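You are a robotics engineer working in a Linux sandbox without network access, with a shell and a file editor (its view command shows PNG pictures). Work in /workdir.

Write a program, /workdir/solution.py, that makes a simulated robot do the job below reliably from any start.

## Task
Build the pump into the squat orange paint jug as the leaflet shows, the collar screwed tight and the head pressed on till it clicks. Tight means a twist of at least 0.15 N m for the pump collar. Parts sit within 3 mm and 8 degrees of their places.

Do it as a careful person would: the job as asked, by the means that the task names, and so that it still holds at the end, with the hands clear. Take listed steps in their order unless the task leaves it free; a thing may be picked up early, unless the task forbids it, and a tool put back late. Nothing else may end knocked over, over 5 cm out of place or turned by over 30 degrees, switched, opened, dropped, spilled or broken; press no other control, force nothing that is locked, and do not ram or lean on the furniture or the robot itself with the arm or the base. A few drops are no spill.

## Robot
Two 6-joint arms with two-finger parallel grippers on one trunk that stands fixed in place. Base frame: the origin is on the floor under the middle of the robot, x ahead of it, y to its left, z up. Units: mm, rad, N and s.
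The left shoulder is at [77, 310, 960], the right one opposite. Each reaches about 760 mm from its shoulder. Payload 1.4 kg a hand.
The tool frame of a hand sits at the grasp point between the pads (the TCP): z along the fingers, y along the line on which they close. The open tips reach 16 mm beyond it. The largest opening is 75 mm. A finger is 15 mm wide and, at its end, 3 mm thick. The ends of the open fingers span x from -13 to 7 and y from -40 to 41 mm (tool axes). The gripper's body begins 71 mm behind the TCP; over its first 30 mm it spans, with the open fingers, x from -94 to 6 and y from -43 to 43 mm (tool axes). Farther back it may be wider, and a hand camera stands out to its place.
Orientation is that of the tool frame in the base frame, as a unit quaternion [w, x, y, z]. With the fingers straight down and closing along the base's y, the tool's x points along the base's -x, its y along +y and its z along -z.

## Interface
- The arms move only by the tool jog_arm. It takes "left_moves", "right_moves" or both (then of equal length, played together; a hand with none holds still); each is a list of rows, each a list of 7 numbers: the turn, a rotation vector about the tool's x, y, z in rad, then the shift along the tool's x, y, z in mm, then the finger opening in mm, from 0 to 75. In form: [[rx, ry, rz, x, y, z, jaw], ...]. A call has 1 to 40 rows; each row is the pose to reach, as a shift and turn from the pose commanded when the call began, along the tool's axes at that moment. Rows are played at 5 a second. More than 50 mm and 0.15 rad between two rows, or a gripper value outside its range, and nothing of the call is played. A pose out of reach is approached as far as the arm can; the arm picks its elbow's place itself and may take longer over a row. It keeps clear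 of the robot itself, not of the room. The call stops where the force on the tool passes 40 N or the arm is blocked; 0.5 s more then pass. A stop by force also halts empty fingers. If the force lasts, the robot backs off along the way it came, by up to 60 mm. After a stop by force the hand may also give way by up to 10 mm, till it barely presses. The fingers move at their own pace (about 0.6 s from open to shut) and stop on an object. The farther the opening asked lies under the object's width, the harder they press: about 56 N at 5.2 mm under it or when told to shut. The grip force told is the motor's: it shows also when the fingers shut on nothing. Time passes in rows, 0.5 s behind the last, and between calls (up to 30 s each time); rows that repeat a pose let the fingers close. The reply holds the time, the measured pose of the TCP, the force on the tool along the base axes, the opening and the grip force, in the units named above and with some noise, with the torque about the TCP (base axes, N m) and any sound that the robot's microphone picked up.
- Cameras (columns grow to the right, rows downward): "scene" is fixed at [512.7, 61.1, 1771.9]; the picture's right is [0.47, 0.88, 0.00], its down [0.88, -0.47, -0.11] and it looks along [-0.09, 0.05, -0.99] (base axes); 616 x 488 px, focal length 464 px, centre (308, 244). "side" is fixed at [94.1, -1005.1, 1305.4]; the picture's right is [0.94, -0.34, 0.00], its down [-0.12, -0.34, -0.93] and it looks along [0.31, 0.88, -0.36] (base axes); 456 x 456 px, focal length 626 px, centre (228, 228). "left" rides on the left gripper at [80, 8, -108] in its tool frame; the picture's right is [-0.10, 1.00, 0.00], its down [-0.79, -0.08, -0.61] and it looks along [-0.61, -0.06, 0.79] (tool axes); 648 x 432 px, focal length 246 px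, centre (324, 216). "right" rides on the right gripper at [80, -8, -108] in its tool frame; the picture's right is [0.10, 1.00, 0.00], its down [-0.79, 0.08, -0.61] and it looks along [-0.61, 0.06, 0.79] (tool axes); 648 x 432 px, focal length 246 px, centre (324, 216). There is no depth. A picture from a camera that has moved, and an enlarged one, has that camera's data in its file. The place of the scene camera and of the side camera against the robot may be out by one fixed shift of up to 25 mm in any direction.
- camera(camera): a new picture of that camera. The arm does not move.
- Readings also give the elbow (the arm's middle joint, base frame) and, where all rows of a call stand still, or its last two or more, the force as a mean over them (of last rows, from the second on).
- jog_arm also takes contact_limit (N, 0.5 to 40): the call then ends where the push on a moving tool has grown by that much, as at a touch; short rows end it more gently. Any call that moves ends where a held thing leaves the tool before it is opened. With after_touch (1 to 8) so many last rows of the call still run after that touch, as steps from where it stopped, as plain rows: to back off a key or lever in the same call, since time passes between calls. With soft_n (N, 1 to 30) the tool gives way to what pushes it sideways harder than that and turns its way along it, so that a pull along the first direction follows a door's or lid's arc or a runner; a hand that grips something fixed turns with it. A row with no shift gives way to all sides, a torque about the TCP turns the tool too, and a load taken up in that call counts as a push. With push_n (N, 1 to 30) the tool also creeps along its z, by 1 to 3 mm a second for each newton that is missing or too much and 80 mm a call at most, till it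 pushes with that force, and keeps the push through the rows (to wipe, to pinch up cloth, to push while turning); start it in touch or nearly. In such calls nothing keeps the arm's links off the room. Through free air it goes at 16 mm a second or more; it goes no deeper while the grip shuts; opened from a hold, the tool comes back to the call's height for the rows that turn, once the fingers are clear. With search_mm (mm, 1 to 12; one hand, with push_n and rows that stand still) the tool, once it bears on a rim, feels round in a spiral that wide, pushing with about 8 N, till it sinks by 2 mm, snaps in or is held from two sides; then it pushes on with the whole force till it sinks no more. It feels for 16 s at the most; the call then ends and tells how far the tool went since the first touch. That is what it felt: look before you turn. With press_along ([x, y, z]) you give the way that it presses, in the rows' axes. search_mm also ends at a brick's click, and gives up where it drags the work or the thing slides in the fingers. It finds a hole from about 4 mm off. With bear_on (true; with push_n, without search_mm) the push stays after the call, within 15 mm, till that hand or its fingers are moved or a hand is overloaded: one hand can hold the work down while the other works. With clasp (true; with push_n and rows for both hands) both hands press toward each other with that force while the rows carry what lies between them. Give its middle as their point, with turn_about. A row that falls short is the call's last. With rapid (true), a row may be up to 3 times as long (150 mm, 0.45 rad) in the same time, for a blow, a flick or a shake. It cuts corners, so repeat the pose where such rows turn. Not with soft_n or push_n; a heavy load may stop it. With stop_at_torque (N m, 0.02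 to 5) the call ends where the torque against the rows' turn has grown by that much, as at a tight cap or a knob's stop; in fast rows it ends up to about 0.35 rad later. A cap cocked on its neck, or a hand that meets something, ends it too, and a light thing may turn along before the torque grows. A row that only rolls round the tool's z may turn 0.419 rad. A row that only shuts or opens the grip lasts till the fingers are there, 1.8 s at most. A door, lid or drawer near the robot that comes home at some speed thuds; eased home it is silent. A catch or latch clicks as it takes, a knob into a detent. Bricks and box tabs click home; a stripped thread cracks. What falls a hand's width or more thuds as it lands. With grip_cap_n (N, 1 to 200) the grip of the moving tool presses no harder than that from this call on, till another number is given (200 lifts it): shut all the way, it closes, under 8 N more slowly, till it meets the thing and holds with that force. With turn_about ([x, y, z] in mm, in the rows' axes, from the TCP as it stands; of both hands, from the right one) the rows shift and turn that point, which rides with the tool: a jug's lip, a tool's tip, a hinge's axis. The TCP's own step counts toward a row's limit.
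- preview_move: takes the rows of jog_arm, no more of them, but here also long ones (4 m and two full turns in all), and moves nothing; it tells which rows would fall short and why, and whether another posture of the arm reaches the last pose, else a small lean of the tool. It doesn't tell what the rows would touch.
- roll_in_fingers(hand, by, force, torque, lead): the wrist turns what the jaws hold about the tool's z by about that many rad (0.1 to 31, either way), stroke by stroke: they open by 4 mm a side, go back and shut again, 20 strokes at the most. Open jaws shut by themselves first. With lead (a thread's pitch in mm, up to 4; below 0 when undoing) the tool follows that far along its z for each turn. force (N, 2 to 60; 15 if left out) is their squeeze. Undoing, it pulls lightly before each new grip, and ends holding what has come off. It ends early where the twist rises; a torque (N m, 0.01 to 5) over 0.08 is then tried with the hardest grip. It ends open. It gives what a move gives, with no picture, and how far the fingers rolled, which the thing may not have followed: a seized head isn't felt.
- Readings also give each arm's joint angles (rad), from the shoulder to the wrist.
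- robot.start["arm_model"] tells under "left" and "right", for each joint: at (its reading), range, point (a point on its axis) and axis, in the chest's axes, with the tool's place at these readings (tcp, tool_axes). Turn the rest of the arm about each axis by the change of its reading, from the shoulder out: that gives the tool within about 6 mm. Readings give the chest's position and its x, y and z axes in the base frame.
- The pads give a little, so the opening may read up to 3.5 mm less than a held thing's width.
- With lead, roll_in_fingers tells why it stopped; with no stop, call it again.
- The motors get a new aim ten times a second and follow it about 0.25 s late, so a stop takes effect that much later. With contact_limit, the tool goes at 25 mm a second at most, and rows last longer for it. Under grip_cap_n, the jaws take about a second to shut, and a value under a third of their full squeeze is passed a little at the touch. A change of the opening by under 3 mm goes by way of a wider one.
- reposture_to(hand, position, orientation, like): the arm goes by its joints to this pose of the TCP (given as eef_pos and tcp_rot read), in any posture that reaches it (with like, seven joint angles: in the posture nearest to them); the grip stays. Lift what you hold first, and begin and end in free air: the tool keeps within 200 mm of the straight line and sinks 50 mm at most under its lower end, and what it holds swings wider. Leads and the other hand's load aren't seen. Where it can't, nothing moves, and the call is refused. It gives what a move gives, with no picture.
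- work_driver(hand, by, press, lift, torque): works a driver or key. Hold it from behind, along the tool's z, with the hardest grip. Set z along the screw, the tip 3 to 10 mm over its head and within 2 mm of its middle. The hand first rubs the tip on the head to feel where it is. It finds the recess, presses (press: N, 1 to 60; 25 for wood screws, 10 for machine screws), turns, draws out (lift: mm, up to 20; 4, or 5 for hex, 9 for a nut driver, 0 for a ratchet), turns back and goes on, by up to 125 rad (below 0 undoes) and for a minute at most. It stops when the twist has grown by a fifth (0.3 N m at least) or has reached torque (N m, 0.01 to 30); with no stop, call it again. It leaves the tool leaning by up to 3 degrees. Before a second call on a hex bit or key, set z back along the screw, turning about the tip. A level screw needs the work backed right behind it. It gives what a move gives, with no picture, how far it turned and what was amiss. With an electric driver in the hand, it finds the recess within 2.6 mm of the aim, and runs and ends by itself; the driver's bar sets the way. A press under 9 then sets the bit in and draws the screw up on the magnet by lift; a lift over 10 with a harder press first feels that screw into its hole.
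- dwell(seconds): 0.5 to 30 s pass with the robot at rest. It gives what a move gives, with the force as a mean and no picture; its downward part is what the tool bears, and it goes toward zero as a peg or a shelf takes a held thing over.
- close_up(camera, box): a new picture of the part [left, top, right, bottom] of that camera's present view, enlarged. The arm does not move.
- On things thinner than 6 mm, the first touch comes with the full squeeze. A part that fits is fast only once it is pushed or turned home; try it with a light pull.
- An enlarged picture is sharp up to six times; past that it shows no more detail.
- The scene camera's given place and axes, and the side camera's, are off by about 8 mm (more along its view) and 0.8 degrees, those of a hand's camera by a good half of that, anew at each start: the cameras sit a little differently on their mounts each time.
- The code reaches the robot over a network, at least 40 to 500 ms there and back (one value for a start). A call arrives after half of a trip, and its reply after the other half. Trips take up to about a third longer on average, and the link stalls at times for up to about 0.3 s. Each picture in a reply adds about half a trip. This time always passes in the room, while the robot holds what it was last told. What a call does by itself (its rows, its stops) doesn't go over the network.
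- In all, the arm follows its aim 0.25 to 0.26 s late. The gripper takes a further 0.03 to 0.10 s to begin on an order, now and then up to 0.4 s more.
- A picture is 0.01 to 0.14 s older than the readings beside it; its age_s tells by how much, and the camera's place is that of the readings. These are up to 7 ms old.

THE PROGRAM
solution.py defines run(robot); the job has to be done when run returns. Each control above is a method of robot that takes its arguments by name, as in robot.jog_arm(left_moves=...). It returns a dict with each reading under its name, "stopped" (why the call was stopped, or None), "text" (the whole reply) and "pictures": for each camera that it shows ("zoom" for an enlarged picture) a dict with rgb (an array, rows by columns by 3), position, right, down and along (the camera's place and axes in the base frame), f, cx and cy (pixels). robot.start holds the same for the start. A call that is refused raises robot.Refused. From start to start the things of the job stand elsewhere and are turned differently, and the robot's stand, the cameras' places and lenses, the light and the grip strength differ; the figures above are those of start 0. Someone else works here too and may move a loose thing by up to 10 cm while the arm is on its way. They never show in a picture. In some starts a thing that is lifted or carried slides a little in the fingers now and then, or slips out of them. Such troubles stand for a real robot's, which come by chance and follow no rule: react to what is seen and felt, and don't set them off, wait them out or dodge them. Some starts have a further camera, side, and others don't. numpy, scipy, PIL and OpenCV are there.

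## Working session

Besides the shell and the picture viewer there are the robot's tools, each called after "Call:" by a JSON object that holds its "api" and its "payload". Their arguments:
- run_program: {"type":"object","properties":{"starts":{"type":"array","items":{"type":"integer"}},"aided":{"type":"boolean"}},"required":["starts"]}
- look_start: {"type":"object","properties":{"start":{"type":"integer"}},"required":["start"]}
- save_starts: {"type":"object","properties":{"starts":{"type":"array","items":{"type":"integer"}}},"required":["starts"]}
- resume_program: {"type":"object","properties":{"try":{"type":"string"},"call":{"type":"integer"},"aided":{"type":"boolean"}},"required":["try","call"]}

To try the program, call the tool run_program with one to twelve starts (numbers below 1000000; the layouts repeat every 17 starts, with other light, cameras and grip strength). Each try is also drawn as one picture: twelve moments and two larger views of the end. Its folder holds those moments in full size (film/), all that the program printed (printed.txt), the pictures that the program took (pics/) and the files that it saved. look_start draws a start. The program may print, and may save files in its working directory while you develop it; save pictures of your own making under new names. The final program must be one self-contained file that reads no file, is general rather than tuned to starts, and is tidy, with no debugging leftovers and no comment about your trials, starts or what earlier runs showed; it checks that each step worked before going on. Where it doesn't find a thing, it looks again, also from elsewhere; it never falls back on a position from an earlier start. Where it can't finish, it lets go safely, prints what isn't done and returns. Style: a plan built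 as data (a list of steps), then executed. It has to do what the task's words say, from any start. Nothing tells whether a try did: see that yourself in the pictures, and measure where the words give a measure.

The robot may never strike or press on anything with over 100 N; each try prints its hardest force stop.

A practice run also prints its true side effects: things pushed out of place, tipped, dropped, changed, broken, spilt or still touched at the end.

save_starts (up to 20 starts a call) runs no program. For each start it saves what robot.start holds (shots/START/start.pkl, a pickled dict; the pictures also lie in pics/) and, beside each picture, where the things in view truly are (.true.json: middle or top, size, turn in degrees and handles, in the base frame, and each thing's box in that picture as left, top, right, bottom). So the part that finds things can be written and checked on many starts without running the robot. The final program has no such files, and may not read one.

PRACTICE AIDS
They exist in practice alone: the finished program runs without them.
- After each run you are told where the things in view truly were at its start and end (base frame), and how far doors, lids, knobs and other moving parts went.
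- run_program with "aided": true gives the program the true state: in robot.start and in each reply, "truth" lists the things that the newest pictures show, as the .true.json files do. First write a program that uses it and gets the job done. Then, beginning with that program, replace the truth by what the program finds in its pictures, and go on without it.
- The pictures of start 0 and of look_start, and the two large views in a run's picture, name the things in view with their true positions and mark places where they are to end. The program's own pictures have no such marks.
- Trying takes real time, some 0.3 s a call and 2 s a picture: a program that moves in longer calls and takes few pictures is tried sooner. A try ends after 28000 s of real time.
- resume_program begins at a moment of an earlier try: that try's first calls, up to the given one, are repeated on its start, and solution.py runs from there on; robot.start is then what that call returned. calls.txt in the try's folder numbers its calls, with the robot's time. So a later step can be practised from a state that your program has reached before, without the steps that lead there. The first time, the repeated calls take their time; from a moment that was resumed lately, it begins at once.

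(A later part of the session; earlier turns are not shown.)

```bash
cd /workdir; cat src/c_sight.py
```

```text
# ---------------------------------------------------------------- what is believed about the room

class Frame:
    """A rigid thing or a camera, placed against its parent."""

    def __init__(self, name, parent, T, solids=()):
        self.name, self.parent, self.T, self.solids = name, parent, T, list(solids)
        self.slot = None
        self.shown = True

    def world(self):
        return self.T if self.parent is None else self.parent.world() @ self.T

    def chain(self):
        return [self] + ([] if self.parent is None else self.parent.chain())

    def present(self):
        return all(link.shown for link in self.chain())

    def point(self, z=0.0):
        return apply(self.world(), UP * z)


class View:
    """A picture together with the frame of the camera that took it."""

    def __init__(self, camera, picture):
        self.camera = camera
        self.rgb = np.asarray(picture["rgb"], np.float32)
        self.f = picture["f"]
        self.centre = np.array([picture["cx"], picture["cy"]]) - 0.5
        self.size = np.array(self.rgb.shape[1::-1])
        self.smooth = cv2.GaussianBlur(self.rgb, (0, 0), 0.8)
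        self.maps = {}

    def project(self, points):
        local = apply(inv(self.camera.world()), points)
        return self.f * local[..., :2] / np.maximum(local[..., 2:], 1.0) + self.centre, local[..., 2]

    def ray(self, pixel):
        return self.camera.world()[:3, :3] @ np.r_[(np.asarray(pixel) - self.centre) / self.f, 1.0]

    def on_level(self, pixel, z):
        eye, way = self.camera.point(), self.ray(pixel)
        return eye + way * (z - eye[2]) / min(way[2], -1e-3)

    def inside(self, pixels, margin=3):
        return ((pixels > margin) & (pixels < self.size - 1 - margin)).all(-1)

    def edge_map(self, cell):
        """Evidence for an edge in each cell of so many pixels, for eight directions of its normal."""
        if cell not in self.maps:
            smoothing = 1.0 + cell / 5
            image = cv2.GaussianBlur(self.rgb, (0, 0), smoothing)
            gx, gy = (cv2.Scharr(image, -1, dx, 1 - dx, scale=1 / 32) for dx in (1, 0))
            xx, xy, yy = (cv2.transform(a * b, np.ones((1, 3))) for a, b in ((gx, gx), (gx, gy), (gy, gy)))
            power, norm = (xx + yy) / (xx + yy + (5.0 / smoothing) ** 2), np.sqrt((xx - yy) ** 2 + 4 * xy * xy) + 1e-6
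            cosine, sine, layers = (xx - yy) / (2 * norm), xy / norm, []
            for angle in np.arange(8, dtype=np.float32) * np.float32(np.pi / 4):
                layer = power * np.square(np.square(0.5 + cosine * np.cos(angle) + sine * np.sin(angle)))
                layer = cv2.resize(layer, tuple(-(-self.size // cell)), interpolation=cv2.INTER_AREA)
                layers.append(cv2.GaussianBlur(layer, (0, 0), 1.2))
            self.maps[cell] = np.array(layers) - 0.7 * np.mean(layers, 0)
        return self.maps[cell]

    def edges_near(self, pixels, normals, span):
        """Offsets and strengths of the best few edges along each normal."""
        steps = np.arange(-span - 1, span + 1.01, 0.5 if span < 8 else 1.0)
        along = np.c_[-normals[:, 1], normals[:, 0]]
        profile = 0
        for side in (-1.5, 0.0, 1.5):
            at = ((pixels + side * along)[:, None] + steps[None, :, None] * normals[:, None]).astype(np.float32)
            profile = profile + cv2.remap(self.smooth, at[..., 0], at[..., 1], cv2.INTER_CUBIC,
                                          borderMode=cv2.BORDER_REPLICATE) / 3
        pitch = steps[1] - steps[0]
        slope = np.linalg.norm(np.gradient(profile, pitch, axis=1), axis=2)
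        before, here, after = slope[:, :-2], slope[:, 1:-1], slope[:, 2:]
        peaks = np.where((here >= before) & (here > after), here, 0)
        offsets = steps[1:-1] + pitch * 0.5 * (before - after) / np.minimum(before - 2 * here + after, -1e-6)
        best = np.argsort(-peaks, axis=1)[:, :4]
        strength = np.take_along_axis(peaks, best, 1)
        return np.where(strength > 0, np.take_along_axis(offsets, best, 1), 0), strength


class Belief:
    """All frames with their joint uncertainty; pictures refine it by matching the outlines of the known shapes."""

    def __init__(self):
        self.frames = []
        self.cover = np.zeros((0, 0))
        self.random = np.random.default_rng(0)

    def add(self, name, parent, T, solids=(), sigma=None):
        frame = Frame(name, parent, T, solids)
        self.frames.append(frame)
        if sigma is not None:
            frame.slot = slice(len(self.cover), len(self.cover) + 6)
            self.cover = np.pad(self.cover, (0, 6))
            self.loosen(frame, sigma)
        return frame

    def loosen(self, frame, sigma, about=None):
        """sigma: three shifts in mm and three turns in degrees, of the frame or of a pose given in it."""
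        root = np.diag(np.array(sigma) * [1, 1, 1, *[np.pi / 180] * 3] + 1e-6)
        if about is not None:
            root = np.kron(np.eye(2), about[:3, :3]) @ root
            root[:3] += np.cross(about[:3, 3], root[3:].T).T
        self.cover[frame.slot, frame.slot] += root @ root.T

    def carry(self, frame, matrix):
        self.cover[frame.slot, :] = matrix @ self.cover[frame.slot, :]
        self.cover[:, frame.slot] = self.cover[:, frame.slot] @ matrix.T

    def copy(self):
        return [(frame.T, frame.parent, frame.shown) for frame in self.frames], self.cover.copy()

    def restore(self, copy):
        for frame, state in zip(self.frames, copy[0]):
            frame.T, frame.parent, frame.shown = state
        self.cover = copy[1].copy()

    def place(self, frame, parent, T, sigma, about=None):
        frame.parent, frame.T, frame.shown = parent, T, True
        self.cover[frame.slot, :] = self.cover[:, frame.slot] = 0
        self.loosen(frame, sigma, about)

    def shift(self, delta):
        for frame in self.frames:
            if frame.slot is not None:
                frame.T = frame.T @ nudge(delta[frame.slot])

    def rates(self, frame, points, ways):
        """How far points that ride on the frame move along the given ways, for a change of each unknown."""
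        J = np.zeros((len(points), len(self.cover)))
        for link in frame.chain():
            if link.slot is not None:
                W = link.world()
                J[:, link.slot] = np.c_[ways @ W[:3, :3], np.cross(points - W[:3, 3], ways) @ W[:3, :3]]
        return J

    def tie(self, frame, camera, sigma):
        """Takes in that the camera sees the frame's origin in the believed direction, within sigma mm."""
        points = np.tile(frame.point(), (2, 1))
        across = swing(UP, unit(frame.point() - camera.point())).T[:2]
        J = self.rates(frame, points, across) - self.rates(camera, points, across)
        self.cover = self.cover - self.cover @ J.T @ np.linalg.solve(J @ self.cover @ J.T + sigma ** 2 * np.eye(2), J @ self.cover)

    def in_sight(self, view, points):
        """Which of the points lie in the picture with nothing known in front of them."""
        pixels, depth = view.project(points)
        keep = view.inside(pixels) & (depth > 15)
        for frame in self.frames:
            if not frame.solids or not frame.present():
                continue
            back = inv(frame.world())
            eye, local = apply(back, view.camera.point()), apply(back, points)
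            for solid in frame.solids:
                near = keep & passes_within(eye, local, solid.centre, solid.reach)
                if near.any():
                    keep[near] = ~solid.hides(eye, local[near])
        return keep

    def outline(self, view, frames, gap=4.0):
        """The visible outline samples of the frames in a view."""
        eye = view.camera.point()
        found = []
        for index, frame in enumerate(frames):
            W = frame.world()
            for solid in frame.solids:
                pixel, depth = view.project(apply(W, solid.centre))
                if not solid.drawn or depth < 15:
                    continue
                if not view.inside(pixel, -2.5 * solid.reach * view.f / depth):
                    continue
                spacing = max(gap * depth / view.f, 0.4)
                points, tangents, normals = solid.outline(apply(inv(W), eye), spacing)
                ones = np.ones(len(points))
                found.append((apply(W, points), tangents @ W[:3, :3].T, normals @ W[:3, :3].T,
                              index * ones.astype(int), spacing * ones))
        if not found:
            return None
        points, tangents, normals, owner, spacing = (np.concatenate(x) for x in zip(*found))
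        pixels, depth = view.project(points)
        keep = self.in_sight(view, points + 0.2 * normals)
        if keep.sum() < 3:
            return None
        along = unit(view.project(points + 0.05 * tangents)[0] - pixels)[keep]
        return dict(points=points[keep], pixels=pixels[keep], normals=np.c_[along[:, 1], -along[:, 0]],
                    owner=owner[keep], spacing=spacing[keep], scale=view.f / depth[keep])

    def pixel_rates(self, view, frames, samples, directions):
        """How far each sample moves along a direction of the picture, for a change of each unknown."""
        W = view.camera.world()
        slant = (samples["pixels"] - view.centre) / view.f
        ways = (np.c_[directions, -(directions * slant).sum(1)] * samples["scale"][:, None]) @ W[:3, :3].T
        J = -self.rates(view.camera, samples["points"], ways)
        for index in np.unique(samples["owner"]):
            mine = samples["owner"] == index
            J[mine] += self.rates(frames[index], samples["points"][mine], ways[mine])
        return J

    def seek(self, view, frames):
        """A wide random search for the change of the unknowns that lays the outlines on the picture's edges."""
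        samples = self.outline(view, frames, 5.0)
        if samples is None:
            return np.zeros(len(self.cover))
        crowd = np.bincount(samples["owner"])[samples["owner"]]
        pick = self.random.random(len(crowd)) < 260 * crowd ** -0.5 / (crowd ** -0.5).sum()
        samples = {key: value[pick] for key, value in samples.items()}
        count = pick.sum()
        J = np.concatenate([self.pixel_rates(view, frames, samples, np.tile(d, (count, 1))) for d in np.eye(2)])
        root = np.linalg.cholesky(self.cover + 1e-10 * np.eye(len(self.cover)))
        _, sizes, basis = np.linalg.svd(J @ root / np.sqrt(count), full_matrices=False)
        basis, sizes = basis[sizes > 0.7], sizes[sizes > 0.7]
        if len(sizes) == 0 or sizes[0] < 1.5:
            return np.zeros(len(self.cover))
        moves = (J @ root @ basis.T).astype(np.float32)
        layer = np.round(np.arctan2(samples["normals"][:, 1], samples["normals"][:, 0]) * 8 / np.pi).astype(int) % 8
        home = samples["pixels"].T.ravel().astype(np.float32)

        def merit(guesses, cell):
            at = np.rint(home + guesses.astype(np.float32) @ moves.T).astype(np.int32)
            u, v = np.clip(at[:, :count], 0, view.size[0] - 1), np.clip(at[:, count:], 0, view.size[1] - 1)
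            seen = (u == at[:, :count]) & (v == at[:, count:])
            met = view.edge_map(cell)[layer, v // cell, u // cell] * seen
            return met.mean(1) * (1.5 + 1.25 * cell) - 0.006 * (guesses ** 2).sum(1)

        guesses = self.random.normal(size=(5000, len(sizes))) * np.clip(sizes / 8, 0.3, 1.2)
        guesses[0] = 0
        for cell, kept in ((4, 150), (4, 80), (2, 60), (2, 40), (2, 30), (1, 20), (1, 10), (1, 5)):
            order = np.argsort(-merit(guesses, cell))
            best = guesses[order[:kept]]
            jumps = self.random.normal(size=(1500, len(sizes))) * np.minimum(1.25 * cell / sizes, 0.6)
            jumps *= self.random.random(jumps.shape) < max(0.35, 2 / len(sizes))
            guesses = np.concatenate([best, best[self.random.integers(kept, size=len(jumps))] + jumps])
        return root @ basis.T @ best[0]

    def match(self, view, frames, width):
        """Linear equations that pull the outlines onto the edges within about width pixels of them."""
        samples = self.outline(view, frames)
        if samples is None:
            return None
        samples["J"] = self.pixel_rates(view, frames, samples, samples["normals"])
        samples["offsets"], strength = view.edges_near(samples["pixels"], samples["normals"], np.ceil(2.5 * width + 1))
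        samples["trust"] = strength ** 2 / (strength ** 2 + 3.0 ** 2) * (strength / strength.max(1)[:, None].clip(1e-3)) ** 0.5
        samples["noise"] = 0.6 ** 2 + (0.12 * samples["scale"]) ** 2 * np.maximum(8 / samples["spacing"], 1)
        return samples

    @staticmethod
    def weigh(samples, moved, width):
        width = np.maximum(width, 0.12 * samples["scale"])[:, None]
        odds = samples["trust"] * np.exp(-0.5 * ((samples["offsets"] - moved[:, None]) / width) ** 2)
        total = odds.sum(1)
        return (odds * samples["offsets"]).sum(1) / (total + 1e-9), total / (total + 0.25)

    def refine(self, views, frames, start=None):
        """Takes in the views. Returns for each frame its count of visible samples and the share that met an edge."""
        size = len(self.cover)
        done = np.zeros(size) if start is None else start
        self.shift(done)
        root = np.linalg.cholesky(self.cover + 1e-10 * np.eye(size))
        stiffness, sets = np.eye(size), []
        for width in (3.0, 2.0, 1.4, 1.0):
            sets = [s for s in (self.match(view, frames, width) for view in views) if s is not None]
            step = np.zeros(size)
            for _ in range(4):
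                stiffness, pull = np.eye(size), -np.linalg.solve(root, done)
                for s in sets:
                    target, s["met"] = self.weigh(s, s["J"] @ step, width)
                    A = s["J"] @ root
                    weight = s["met"] / s["noise"]
                    stiffness += A.T @ (A * weight[:, None])
                    pull += A.T @ (weight * target)
                step = root @ np.linalg.solve(stiffness, pull)
            self.shift(step)
            done = done + step
        self.cover = root @ np.linalg.solve(stiffness, root.T)
        self.cover = (self.cover + self.cover.T) / 2
        report = {}
        for index, frame in enumerate(frames):
            met = np.concatenate([s["met"][s["owner"] == index] for s in sets] + [[]])
            report[frame] = (len(met), met.mean() / 0.8 if len(met) else 0.0)
        return report
```

```bash
cd /workdir; cat src/d_arm.py src/e_shop.py
```

```text
# ---------------------------------------------------------------- an arm

class Friction:
    """How far the joints come to rest behind their aims, learned on the way.

    The unknowns are a centre and a half width for each joint, and the shift and turn by which the commanded pose
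    differs from the program's account of it.
    """

    JUMP = np.array([2.3, 7.0, 5.0, 6.5, 3.5, 3.5]) / 1000
    HALF = np.array([2.2, 13.0, 5.0, 7.0, 5.0, 5.0]) / 1000

    def __init__(self):
        self.mean = np.r_[np.zeros(6), self.HALF, np.zeros(6)]
        self.cover = np.diag(np.r_[0.5 * self.JUMP, 0.5 * self.JUMP, np.zeros(6)] ** 2)
        self.stuck = np.zeros(6)
        self.origin = np.zeros(3)

    def restart(self, origin, shift, turn):
        self.origin, self.mean[12:], self.cover[12:, :], self.cover[:, 12:] = origin, 0, 0, 0
        self.cover[12:, 12:] = np.diag(np.repeat([shift, turn], 3) ** 2)

    def rates(self, way, kinematics):
        T, J, _ = kinematics
        lever = np.eye(6)
        lever[:3, 3:] = np.cross(T[:3, 3] - self.origin, np.eye(3))
        return np.c_[np.eye(6), np.diag(way), np.linalg.solve(J, lever)]

    def lead(self, way, kinematics):
        return self.rates(way, kinematics) @ self.mean

    def drift(self, travel):
        """Friction and sag change with the posture."""
        keep = np.r_[np.full(12, np.exp(-0.4 * travel - 0.004)), np.ones(6)]
        usual = np.r_[np.zeros(6), self.HALF, self.mean[12:]]
        self.mean = usual + keep * (self.mean - usual)
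        fresh = np.r_[0.5 * self.JUMP, 0.4 * self.JUMP, np.zeros(6)] ** 2 * (1 - keep ** 2)
        self.cover = self.cover * np.outer(keep, keep) + np.diag(fresh + np.r_[[0] * 12, [0.1 * travel] * 3, [0] * 3])

    def learn(self, way, lead, kinematics):
        """way is zero for the joints that did not slide."""
        rates = self.rates(way, kinematics)[way != 0]
        miss = lead[way != 0] - rates @ self.mean
        spread = rates @ self.cover @ rates.T + np.diag((0.35 * self.JUMP[way != 0]) ** 2)
        spread += np.diag(np.maximum(miss ** 2 / 6 - np.diag(spread), 0))
        gain = self.cover @ rates.T @ np.linalg.inv(spread)
        self.mean = self.mean + gain @ miss
        self.cover = self.cover - gain @ spread @ gain.T


class Arm:
    """Kinematics, the believed error of the readings, and moves that lead each joint by its friction."""

    JOINTS = [0, 1, 3, 4, 5, 6]
    OFFSETS = 0.025
    STIFFNESS = np.array([80.0, 80.0, 80.0, 10.0, 10.0, 10.0])
    EASY = np.array([0.0, 0.6, 1.3, 0.7, np.pi / 2, 0.0])

    def __init__(self, robot, side, belief):
        self.side, self.sign, self.belief = side, 1 if side == "left" else -1, belief
        model = robot.start["arm_model"][side]
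        chest = pose(robot.start["chest position"], squared(np.transpose(robot.start["chest axes"])))
        self.zero, self.range = np.array(model["at"])[self.JOINTS], np.array(model["range"])[self.JOINTS]
        self.points = apply(chest, np.array(model["point"])[self.JOINTS])
        self.axes = unit(np.array(model["axis"])[self.JOINTS]) @ chest[:3, :3].T
        self.home = chest @ pose(model["tcp"], squared(np.transpose(model["tool_axes"])))
        self.screws = np.zeros((6, 4, 4))
        for screw, axis, point in zip(self.screws, self.axes, self.points):
            screw[:3, :3], screw[:3, 3] = np.cross(np.eye(3), axis), np.cross(point, axis)
        self.friction = Friction()
        self.jaw = 75.0
        self.held, self.hold_width = None, 0.0
        self.read = belief.add(side + " reading", None, np.eye(4))
        self.tool = belief.add(side + " hand", self.read, np.eye(4), PALM, [0] * 6)
        self.camera = belief.add(side, self.tool, camera_mount(self.sign), sigma=[2.5, 2.5, 5.5, 0.35, 0.35, 0.35])
        self.fingers = [belief.add(side + " finger", self.tool, np.eye(4), finger(sign)) for sign in (1, -1)]
        self.q = None
        self.take(robot.start)
        self.doubt(np.full(6, self.OFFSETS))
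        self.aim = self.q
        self.friction.restart(self.read.point(), 1.5, 0.007)

    def kinematics(self, q):
        """The tool's pose, its shift and turn with each joint (base axes) and the joints' places, for any postures."""
        angles = np.asarray(q) - self.zero
        T = np.broadcast_to(np.eye(4), angles.shape[:-1] + (4, 4))
        axes, points = [], []
        for k, screw in enumerate(self.screws):
            axes.append(T[..., :3, :3] @ self.axes[k])
            points.append(T[..., :3, :3] @ self.points[k] + T[..., :3, 3])
            angle = angles[..., k, None, None]
            T = T @ (np.eye(4) + np.sin(angle) * screw + (1 - np.cos(angle)) * screw @ screw)
        T = T @ self.home
        axes, points = np.stack(axes, -2), np.stack(points, -2)
        return T, np.concatenate([np.cross(axes, T[..., None, :3, 3] - points), axes], -1).swapaxes(-1, -2), points

    def forward(self, q):
        return self.kinematics(q)[0]

    def solve(self, poses, seed=None):
        """Postures for many poses, and how far each keeps from the joints' limits (below zero: out of reach)."""
        poses = np.reshape(poses, (-1, 4, 4))
        q = np.tile(self.EASY if seed is None else seed, (len(poses), 1))
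        if seed is None:
            q[:, 0] = self.bearing(poses[:, :3, 3]) * self.axes[0, 2]
        scale = np.array([1, 1, 1, 200, 200, 200])
        for _ in range(25):
            T, J, _ = self.kinematics(q)
            turn = Rotation.from_matrix(poses[:, :3, :3] @ T[:, :3, :3].swapaxes(1, 2)).as_rotvec()
            miss, J = np.c_[poses[:, :3, 3] - T[:, :3, 3], turn] * scale, J * scale[:, None]
            if np.abs(miss).max() < 0.002:
                break
            step = np.linalg.solve(J.swapaxes(1, 2) @ J + 20 * np.eye(6), J.swapaxes(1, 2) @ miss[..., None])[..., 0]
            q = q + step / np.maximum(np.abs(step).max(1, keepdims=True) / 0.4, 1)
            q = np.clip(q, self.range[:, 0] - 0.2, self.range[:, 1] + 0.2)
        margin = np.minimum(q - self.range[:, 0], self.range[:, 1] - q) - [0, 0, 0.3, 0, 0.15, 0]
        return q, np.where(np.abs(miss).max(1) < 0.3, margin.min(1), -1.0)

    def bearing(self, points):
        away = np.asarray(points) - self.points[0]
        return np.arctan2(away[..., 1], away[..., 0])

    def own_rates(self, q):
        """How the tool shifts and turns with each joint, along its own axes."""
        T, J, _ = self.kinematics(q)
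        return np.kron(np.eye(2), T[:3, :3].T) @ J

    def doubt(self, joint_sigmas):
        rates = self.own_rates(self.q) * joint_sigmas
        self.belief.cover[self.tool.slot, self.tool.slot] += rates @ rates.T

    def posture(self):
        """The posture that the arm is believed truly to have."""
        return self.solve(self.tool.world(), self.q)[0][0]

    def offsets(self):
        return self.posture() - self.q

    def spheres(self, postures, opening=None):
        """Centres, for each posture, and radii of spheres that cover the arm, its hand and its load."""
        hand = hand_spheres(max(self.width, self.jaw) if opening is None else opening)
        if self.held is not None:
            skin = apply(self.held.T, np.concatenate([solid.skin() for solid in self.held.solids]))
            hand = np.r_[hand, np.c_[skin, np.ones(len(skin))]]
        tools, _, joints = self.kinematics(np.reshape(postures, (-1, 6)))
        links = np.concatenate([np.linspace(joints[:, k], joints[:, k + 1], 6, axis=1) for k in (1, 2)], 1)
        centres = hand[:, :3] @ tools[:, :3, :3].swapaxes(1, 2) + tools[:, None, :3, 3]
        return np.concatenate([centres, links], 1), np.r_[hand[:, 3], np.full(links.shape[1], 60.0)]

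    def take(self, reply):
        """Takes in new readings. The hand's error is carried along as an error of the joints."""
        before = self.q
        w, x, y, z = reply[self.side + "_tcp_rot"]
        self.read.T = pose(reply[self.side + "_eef_pos"], Rotation.from_quat([x, y, z, w]).as_matrix())
        self.angles = np.array(reply[self.side + "_joint angles"])[self.JOINTS]
        self.q = self.solve(self.read.T, self.angles)[0][0]
        self.width = reply[self.side + "_gripper_width"]
        self.force = np.array(reply[self.side + "_contact_force"])
        self.torque = np.array(reply[self.side + "_torque"])
        for frame, sign in zip(self.fingers, (1, -1)):
            frame.T = pose((0, sign * self.width / 2, 0))
        if before is not None:
            was = self.own_rates(before)
            blame = was.T @ np.linalg.inv(was @ was.T + np.diag(np.repeat([1.5, 0.003], 3) / self.OFFSETS) ** 2)
            change = np.eye(6) + (self.own_rates(self.q) - was) @ blame
            self.tool.T = nudge(change @ twist_of(self.tool.T))
            self.belief.carry(self.tool, change)
            travel = np.abs(self.q - before)
            self.doubt(np.minimum(0.5 * travel, 0.002) + 0.01 * np.minimum(travel + travel[1:4].max(), 1.2))

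    def paced(self, aims):
        """The aims, with more between them where a step would be too long for a row."""
        aims = np.r_[[self.aim], aims]
        shifts, turns = strides(self.forward(aims))
        counts = np.maximum(shifts / 42, turns / 0.125).astype(int) + 1
        return np.concatenate([np.linspace(a, b, count + 1)[1:] for a, b, count in zip(aims, aims[1:], counts)])

    def rows(self, aims):
        """Rows for jog_arm that lead the commanded pose through the given joint aims."""
        steps = inv(self.forward(self.aim)) @ self.forward(np.asarray(aims))
        return [[*map(float, rotvec(T)), *map(float, T[:3, 3]), float(self.jaw)] for T in steps]

    def learn(self, way):
        """Learns from where the joints that slid came to rest, and mends the account of the commanded pose."""
        friction = self.friction
        friction.learn(way, self.aim - self.q, self.kinematics(self.q))
        error = pose(friction.origin) @ nudge(-friction.mean[12:]) @ pose(-friction.origin)
        self.aim = self.solve(error @ self.forward(self.aim), self.aim)[0][0]
        friction.mean[12:] = 0

    def limited(self, aims):
        return np.clip(aims, self.range[:, 0] + 0.005, self.range[:, 1] - 0.005)

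    def led(self, posture, way):
        """The aim that leaves the joints at a posture when they slide the given way."""
        return posture + self.friction.lead(way, self.kinematics(posture))

    def point_rates(self, q, point):
        """How a point of the hand shifts, and the hand turns, with each joint (base axes)."""
        T, J, _ = self.kinematics(q)
        return np.r_[J[:3] + np.cross(J[3:].T, T[:3, :3] @ point).T, J[3:]]

    def strain(self, q, point, push, twist=0.0):
        """How far the aims must lie beyond the joints for a push (N) down at a point and a twist (N m) about it."""
        return self.point_rates(q, point).T @ [0, 0, -push / 1000, 0, 0, twist] / self.STIFFNESS

    def aims_along(self, postures):
        """Joint aims that bring the readings through the postures, and the way each joint slides at the end."""
        steps = np.diff(np.r_[[self.q], postures], axis=0)
        aims, way = [], np.zeros(6)
        for k, posture in enumerate(postures):
            ahead = steps[k:k + 4].sum(0)
            way = np.where(np.abs(ahead) > 0.25 * Friction.JUMP, np.sign(ahead), way)
            if k == 0:
                aims.append(self.led(self.q, 0.8 * way))
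            aims.append(self.led(posture, way))
        run = (np.abs(steps) * np.cumprod((steps * way > 0)[::-1], axis=0)[::-1]).sum(0)
        return self.limited(aims), way * (run > Friction.JUMP)

    def best_slip(self, miss, point, tolerances):
        """Joints move in jumps. Returns the joint steps that are likely to leave the least of a small miss."""
        J, miss = self.point_rates(self.q, point) / tolerances[:, None], miss / tolerances
        best = (np.inf, None)
        for used in (np.arange(1, 64)[:, None] >> np.arange(6)) % 2:
            A = J * used
            step = np.linalg.solve(A.T @ A + 1e2 * np.eye(6), A.T @ miss)
            step = np.sign(step) * np.maximum(np.abs(step), Friction.JUMP) * used
            cost = ((miss - J @ step) ** 2).sum() + ((0.4 * Friction.JUMP * A) ** 2).sum()
            if cost < best[0]:
                best = (cost, step)
        return best[1]
# ---------------------------------------------------------------- the robot at its table

class Trouble(Exception):
    """A step did not go as planned."""


class Lost(Trouble):
    """Things are not where they were believed to be."""

    def __init__(self, things):
        super().__init__("lost sight of the " + " and the ".join(thing.name for thing in things))
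        self.things = things


def raised(T, height):
    return pose(UP * height) @ T


def eased(length):
    """Shares of a way that is so many strides long, in steps that grow at its start and shrink toward its end."""
    count = int(length + 3.5)
    k = np.arange(count)
    steps = np.minimum(np.minimum((k + 1) / 2, 0.7 ** (4 - count + k).clip(0)), 1)
    return np.cumsum(steps) / steps.sum()


def between(A, B, stride):
    """Poses on the straight way from A to B, without A."""
    shift, spin = B[:3, 3] - A[:3, 3], rotvec(inv(A) @ B)
    shares = eased(max(np.linalg.norm(shift) / stride, np.linalg.norm(spin) / 0.07))
    return np.array([pose(A[:3, 3] + shift * s, A[:3, :3] @ rot(spin * s)) for s in shares])


def misfits(report, things):
    return [thing for thing in things if report[thing][0] >= 14 and report[thing][1] < 0.6]


class Workshop:
    """Moving and looking, with the belief kept up to date."""

    def __init__(self, robot):
        self.robot = robot
        self.belief = Belief()
        self.arms = [Arm(robot, side, self.belief) for side in ("left", "right")]
        self.table = self.belief.add("table", None, pose(UP * TABLE), sigma=[0, 0, 2, 0, 0, 0])
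        self.things = {name: self.belief.add(name, self.table, np.eye(4), solids, [0] * 6)
                       for name, solids in SHAPES.items()}
        for thing in self.things.values():
            thing.shown = False
        for name, (holder, T, play) in HOLDERS.items():
            self.belief.place(self.things[name], self.things[holder], T, play)
        self.jug, self.label = self.things["jug"], self.things["label"]
        seen = robot.start["pictures"]["scene"]
        axes = squared(np.transpose([seen["right"], seen["down"], seen["along"]]))
        self.scene = self.belief.add("scene", None, pose(seen["position"], axes), sigma=[14, 14, 16, 0.7, 0.7, 0.7])
        self.heard = ""
        self.homes = {}
        self.clicked = False
        for arm in self.arms:
            view = View(arm.camera, robot.start["pictures"][arm.side])
            self.belief.refine([view], arm.fingers, self.belief.seek(view, arm.fingers))

    def other(self, arm):
        return self.arms[arm is self.arms[0]]

    def present(self):
        return [thing for thing in self.things.values() if thing.present()]

    def standing(self):
        return [thing for thing in self.present() if thing.parent is self.table]

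    def family(self, thing):
        """The thing and all that it carries."""
        return [other for other in self.present() if thing in other.chain()]

    def base_of(self, thing):
        """The lowest thing of a stack."""
        return thing if thing.parent not in self.things.values() else self.base_of(thing.parent)

    # ------------------------------------------------------------ room

    def room(self, arm, postures, opening=None, ignore=()):
        """For each posture, the least gap between the arm and the things on the table, up to 40 mm."""
        centres, radii = arm.spheres(postures, opening)
        gaps = np.minimum(centres[..., 2] - self.table.point()[2], radii + 40)
        for thing in self.present():
            if thing in ignore or thing is arm.held:
                continue
            local = apply(inv(thing.world()), centres)
            for solid in thing.solids:
                near = np.linalg.norm(local - solid.centre, axis=-1) < solid.reach + gaps
                if near.any():
                    gaps[near] = np.minimum(gaps[near], solid.gap(local[near]))
        return (gaps - radii).min(1)

    def apart(self, arm, postures, other_postures=None):
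        """For each posture, the gap to the other arm beyond the 25 mm that the arms keep between them."""
        other = self.other(arm)
        centres, radii = arm.spheres(postures)
        others, other_radii = other.spheres(other.posture() if other_postures is None else other_postures)
        reach = radii[:, None] + np.tile(other_radii, len(others))
        return np.array([(cdist(c, others.reshape(-1, 3)) - reach).min() for c in centres]) - 25

    # ------------------------------------------------------------ moving

    def play(self, arm, aims, **options):
        """Commands the joint aims in turn. Returns why the arm stopped early, or None."""
        aims = arm.paced(aims)
        for first in range(0, len(aims), 40):
            before, part = arm.q, aims[first:first + 40]
            reply = self.robot.jog_arm(**{arm.side + "_moves": arm.rows(part)}, **options)
            for each in self.arms:
                each.take(reply)
            self.heard += "".join(line for line in reply["text"].splitlines() if line.startswith("heard"))
            travel = np.abs(arm.q - before).max()
            arm.aim = part[-1]
            arm.friction.drift(travel)
            stop = reply["stopped"] or ("out of reach" if "out of reach" in reply["text"] else None)
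            if stop:
                arm.aim = arm.q
                arm.friction.restart(arm.read.point(), *((1, 0.003) if reply["stopped"] else (15, 0.04)))
            if arm.held:
                self.unsettle(arm.held, min(0.3 + 3 * travel, 2))
            for each in self.arms:
                self.check_hold(each)
            if stop:
                return stop
        return None

    def check_hold(self, arm):
        thing = arm.held
        if thing and arm.width < 0.5 * arm.hold_width:
            arm.held = None
            self.belief.place(thing, self.table, inv(self.table.world()) @ thing.world(), [0] * 6)
            thing.shown = False
            raise Trouble("the %s slipped out of the fingers" % thing.name)

    def bear(self, arm, tools, pushes, twist=0.0, **options):
        """Moves in touch with the work, pushing down (N) and twisting (N m) at the pads. Returns as play does."""
        postures = self.postures(arm, tools) - arm.offsets()
        aims, _ = arm.aims_along(postures)
        pushes = np.broadcast_to(pushes, len(postures))
        aims += [arm.strain(q, PAD, push, twist) for q, push in zip([arm.q, *postures], [pushes[0], *pushes])]
        return self.play(arm, np.r_[aims, aims[-1:]], **options)

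    def drive(self, arm, postures, **options):
        """Moves through free air along true postures."""
        aims, way = arm.aims_along(postures - arm.offsets())
        stop = self.play(arm, np.r_[aims, aims[-1:]], **options)
        if stop:
            raise Trouble("the %s arm was stopped: %s" % (arm.side, stop))
        arm.learn(way)

    def postures(self, arm, tools):
        postures, margins = arm.solve(tools, arm.q)
        if margins.min() < -0.1:
            raise Trouble("the way is out of the %s arm's reach" % arm.side)
        return postures

    def slide(self, arm, goal, stride=6):
        """A straight move."""
        self.drive(arm, self.postures(arm, between(arm.tool.world(), goal, stride)))

    def settle(self, arm, goal, level=1.0, height=2.0, point=PAD, tries=8):
        """Brings a point of the hand to its place in the goal, within tolerances in mm. Returns whether it did."""
        tolerances = np.array([level, level, height, 0.02, 0.02, 0.03])
        far = 0
        for turn in range(tries + 1):
            now = arm.tool.world()
            miss = np.r_[apply(goal, point) - apply(now, point), rotvec(goal @ inv(now))]
            size = np.abs(miss / tolerances)
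            there = max(np.hypot(*size[:2]), size[2], size[3:].max() / 1.5) < 1 + 0.1 * max(turn - 3, 0)
            if there or turn == tries:
                return there
            if np.linalg.norm(miss[:3]) > 10 or np.linalg.norm(miss[3:]) > 0.06:
                far += 1
                if far > 2:
                    raise Trouble("the %s hand does not get to its place" % arm.side)
                self.slide(arm, goal)
            else:
                self.slip(arm, arm.best_slip(miss, point, tolerances))

    def slip(self, arm, step):
        friction, before, way = arm.friction, arm.q + arm.angles, np.sign(step)
        ready = arm.led(arm.q, way)
        aim = ready + step + way * friction.stuck * 0.4 * Friction.JUMP
        stop = self.play(arm, arm.limited([ready, (ready + aim) / 2, aim, aim]))
        if stop:
            raise Trouble("the %s arm was stopped: %s" % (arm.side, stop))
        gone = (arm.q + arm.angles - before) / 2
        slid = np.sign(gone) * (np.abs(gone) > 0.4 * Friction.JUMP + 0.0005)
        friction.stuck = np.where((slid == way) | (way == 0), 0, friction.stuck + 1)
        arm.learn(slid)

    def route(self, arm, goal):
        """A clear way to the goal as true postures: straight, or else by one or two places of more room."""
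        start = arm.posture()
        (end,), (margin,) = arm.solve(goal)
        if margin < 0:
            raise Trouble("a place is out of the %s arm's reach" % arm.side)
        room = min(20.0, self.room(arm, [start, end]).min() - 1)
        apart = min(10.0, self.apart(arm, [start, end]).min() - 1)

        def leg(a, b):
            length, turn = np.sum(strides(arm.forward(np.linspace(a, b, 9))), axis=1)
            postures = a + (b - a) * eased(max(length / 20, turn / 0.07, np.abs(b - a).max() / 0.09))[:, None]
            clear = self.room(arm, postures).min() >= room and self.apart(arm, postures).min() >= apart
            return postures if clear else None

        def havens(q):
            T = arm.forward(q)
            inward = -rot(UP * arm.bearing(T[:3, 3]))[:, 0]
            shifts = [UP * up + inward * back for up, back in
                      ((0, 0), (50, 0), (60, 50), (120, 30), (0, 80), (130, 110), (200, 60), (60, 170), (220, 160))]
            postures, margins = arm.solve([pose(shift) @ T for shift in shifts], q)
            return [q] + list(postures[1:][margins[1:] > 0.03])

        outs = [(q, leg(start, q) if k else np.zeros((0, 6))) for k, q in enumerate(havens(start))]
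        ins = [(q, leg(q, end) if k else np.zeros((0, 6))) for k, q in enumerate(havens(end))]
        pairs = [(a, b) for a in outs for b in ins if a[1] is not None and b[1] is not None]
        for (a, first), (b, last) in sorted(pairs, key=lambda pair: len(pair[0][1]) + len(pair[1][1])):
            middle = leg(a, b)
            if middle is not None:
                return np.concatenate([first, middle, last])
        raise Trouble("no clear way for the %s arm" % arm.side)

    def travel(self, arm, goal):
        self.drive(arm, self.route(arm, goal))

    def jaws(self, arm, opening, **options):
        arm.jaw = float(np.clip(opening, 0, 75))
        self.play(arm, [arm.aim] * 2, **options)

    # ------------------------------------------------------------ looking

    def picture(self, camera, focus=None, radius=None):
        """A view through a camera, enlarged so that a ball round the focus fills it."""
        if focus is not None:
            whole = self.robot.start["pictures"][camera.name]
            size = np.array(whole["rgb"].shape[1::-1])
            local = apply(inv(camera.world()), focus)
            depth = max(local[2], 30)
            half = size / 2 * np.clip(2 * radius * whole["f"] / depth / size.min(), 1 / 6, 1)
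            middle = np.clip(whole["f"] * local[:2] / depth + [whole["cx"], whole["cy"]], half, size - half)
            if half[0] < 0.45 * size[0]:
                window = [int(round(x)) for x in np.r_[middle - half, middle + half]]
                return View(camera, self.robot.close_up(camera=camera.name, box=window)["pictures"]["zoom"])
        return View(camera, self.robot.camera(camera=camera.name)["pictures"][camera.name])

    def unsettle(self, thing, size):
        """Allows for a thing having shifted by about size mm, in the ways that it is free to."""
        base = self.base_of(thing)
        if base.parent is not self.table:
            self.belief.loosen(base, size * np.array([1, 0.1, 1, 0.4, 2, 0.4]), inv(base.T) @ pose(PAD))
            return
        self.belief.loosen(base, size * np.array([1, 1, 0, 0, 0, base.name in ("board", "block")]))
        if thing is not base:
            self.belief.loosen(thing, size * np.array([0.15, 0.15, 0.5, 0.3, 0.3, thing.name == "head"]))

    def take_in(self, view):
        """Returns for each thing how many samples of its outline were in sight and the share that met an edge."""
        for arm in self.arms:
            self.belief.loosen(arm.tool, [0.2, 0.2, 0.2, 0.06, 0.06, 0.06])
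        frames = self.present()
        frames += [frame for arm in self.arms if arm.held or arm.camera is view.camera for frame in arm.fingers]
        guess = self.belief.seek(view, frames)
        if np.abs(guess.reshape(-1, 6)[:, 3:]).max() > 0.12:
            self.belief.shift(guess)
            guess = self.belief.seek(view, frames)
        report = self.belief.refine([view], frames, guess)
        for thing in self.standing():
            self.unsettle(thing, 1.0 if view.camera is self.scene else 0.1)
        return report

    def fit(self, view, subjects, shifts=(0, 3, 10)):
        """Takes in a view, allowing for ever greater shifts of the subjects till they fit it."""
        before = self.belief.copy()
        for size in shifts:
            for thing in subjects:
                self.unsettle(thing, size)
            report = self.take_in(view)
            astray = misfits(report, subjects)
            if not astray:
                return report
            self.belief.restore(before)
        raise Lost(astray)

    def look(self, arm, focus, radius, *subjects):
        return self.fit(self.picture(arm.camera, focus, radius), subjects)
```

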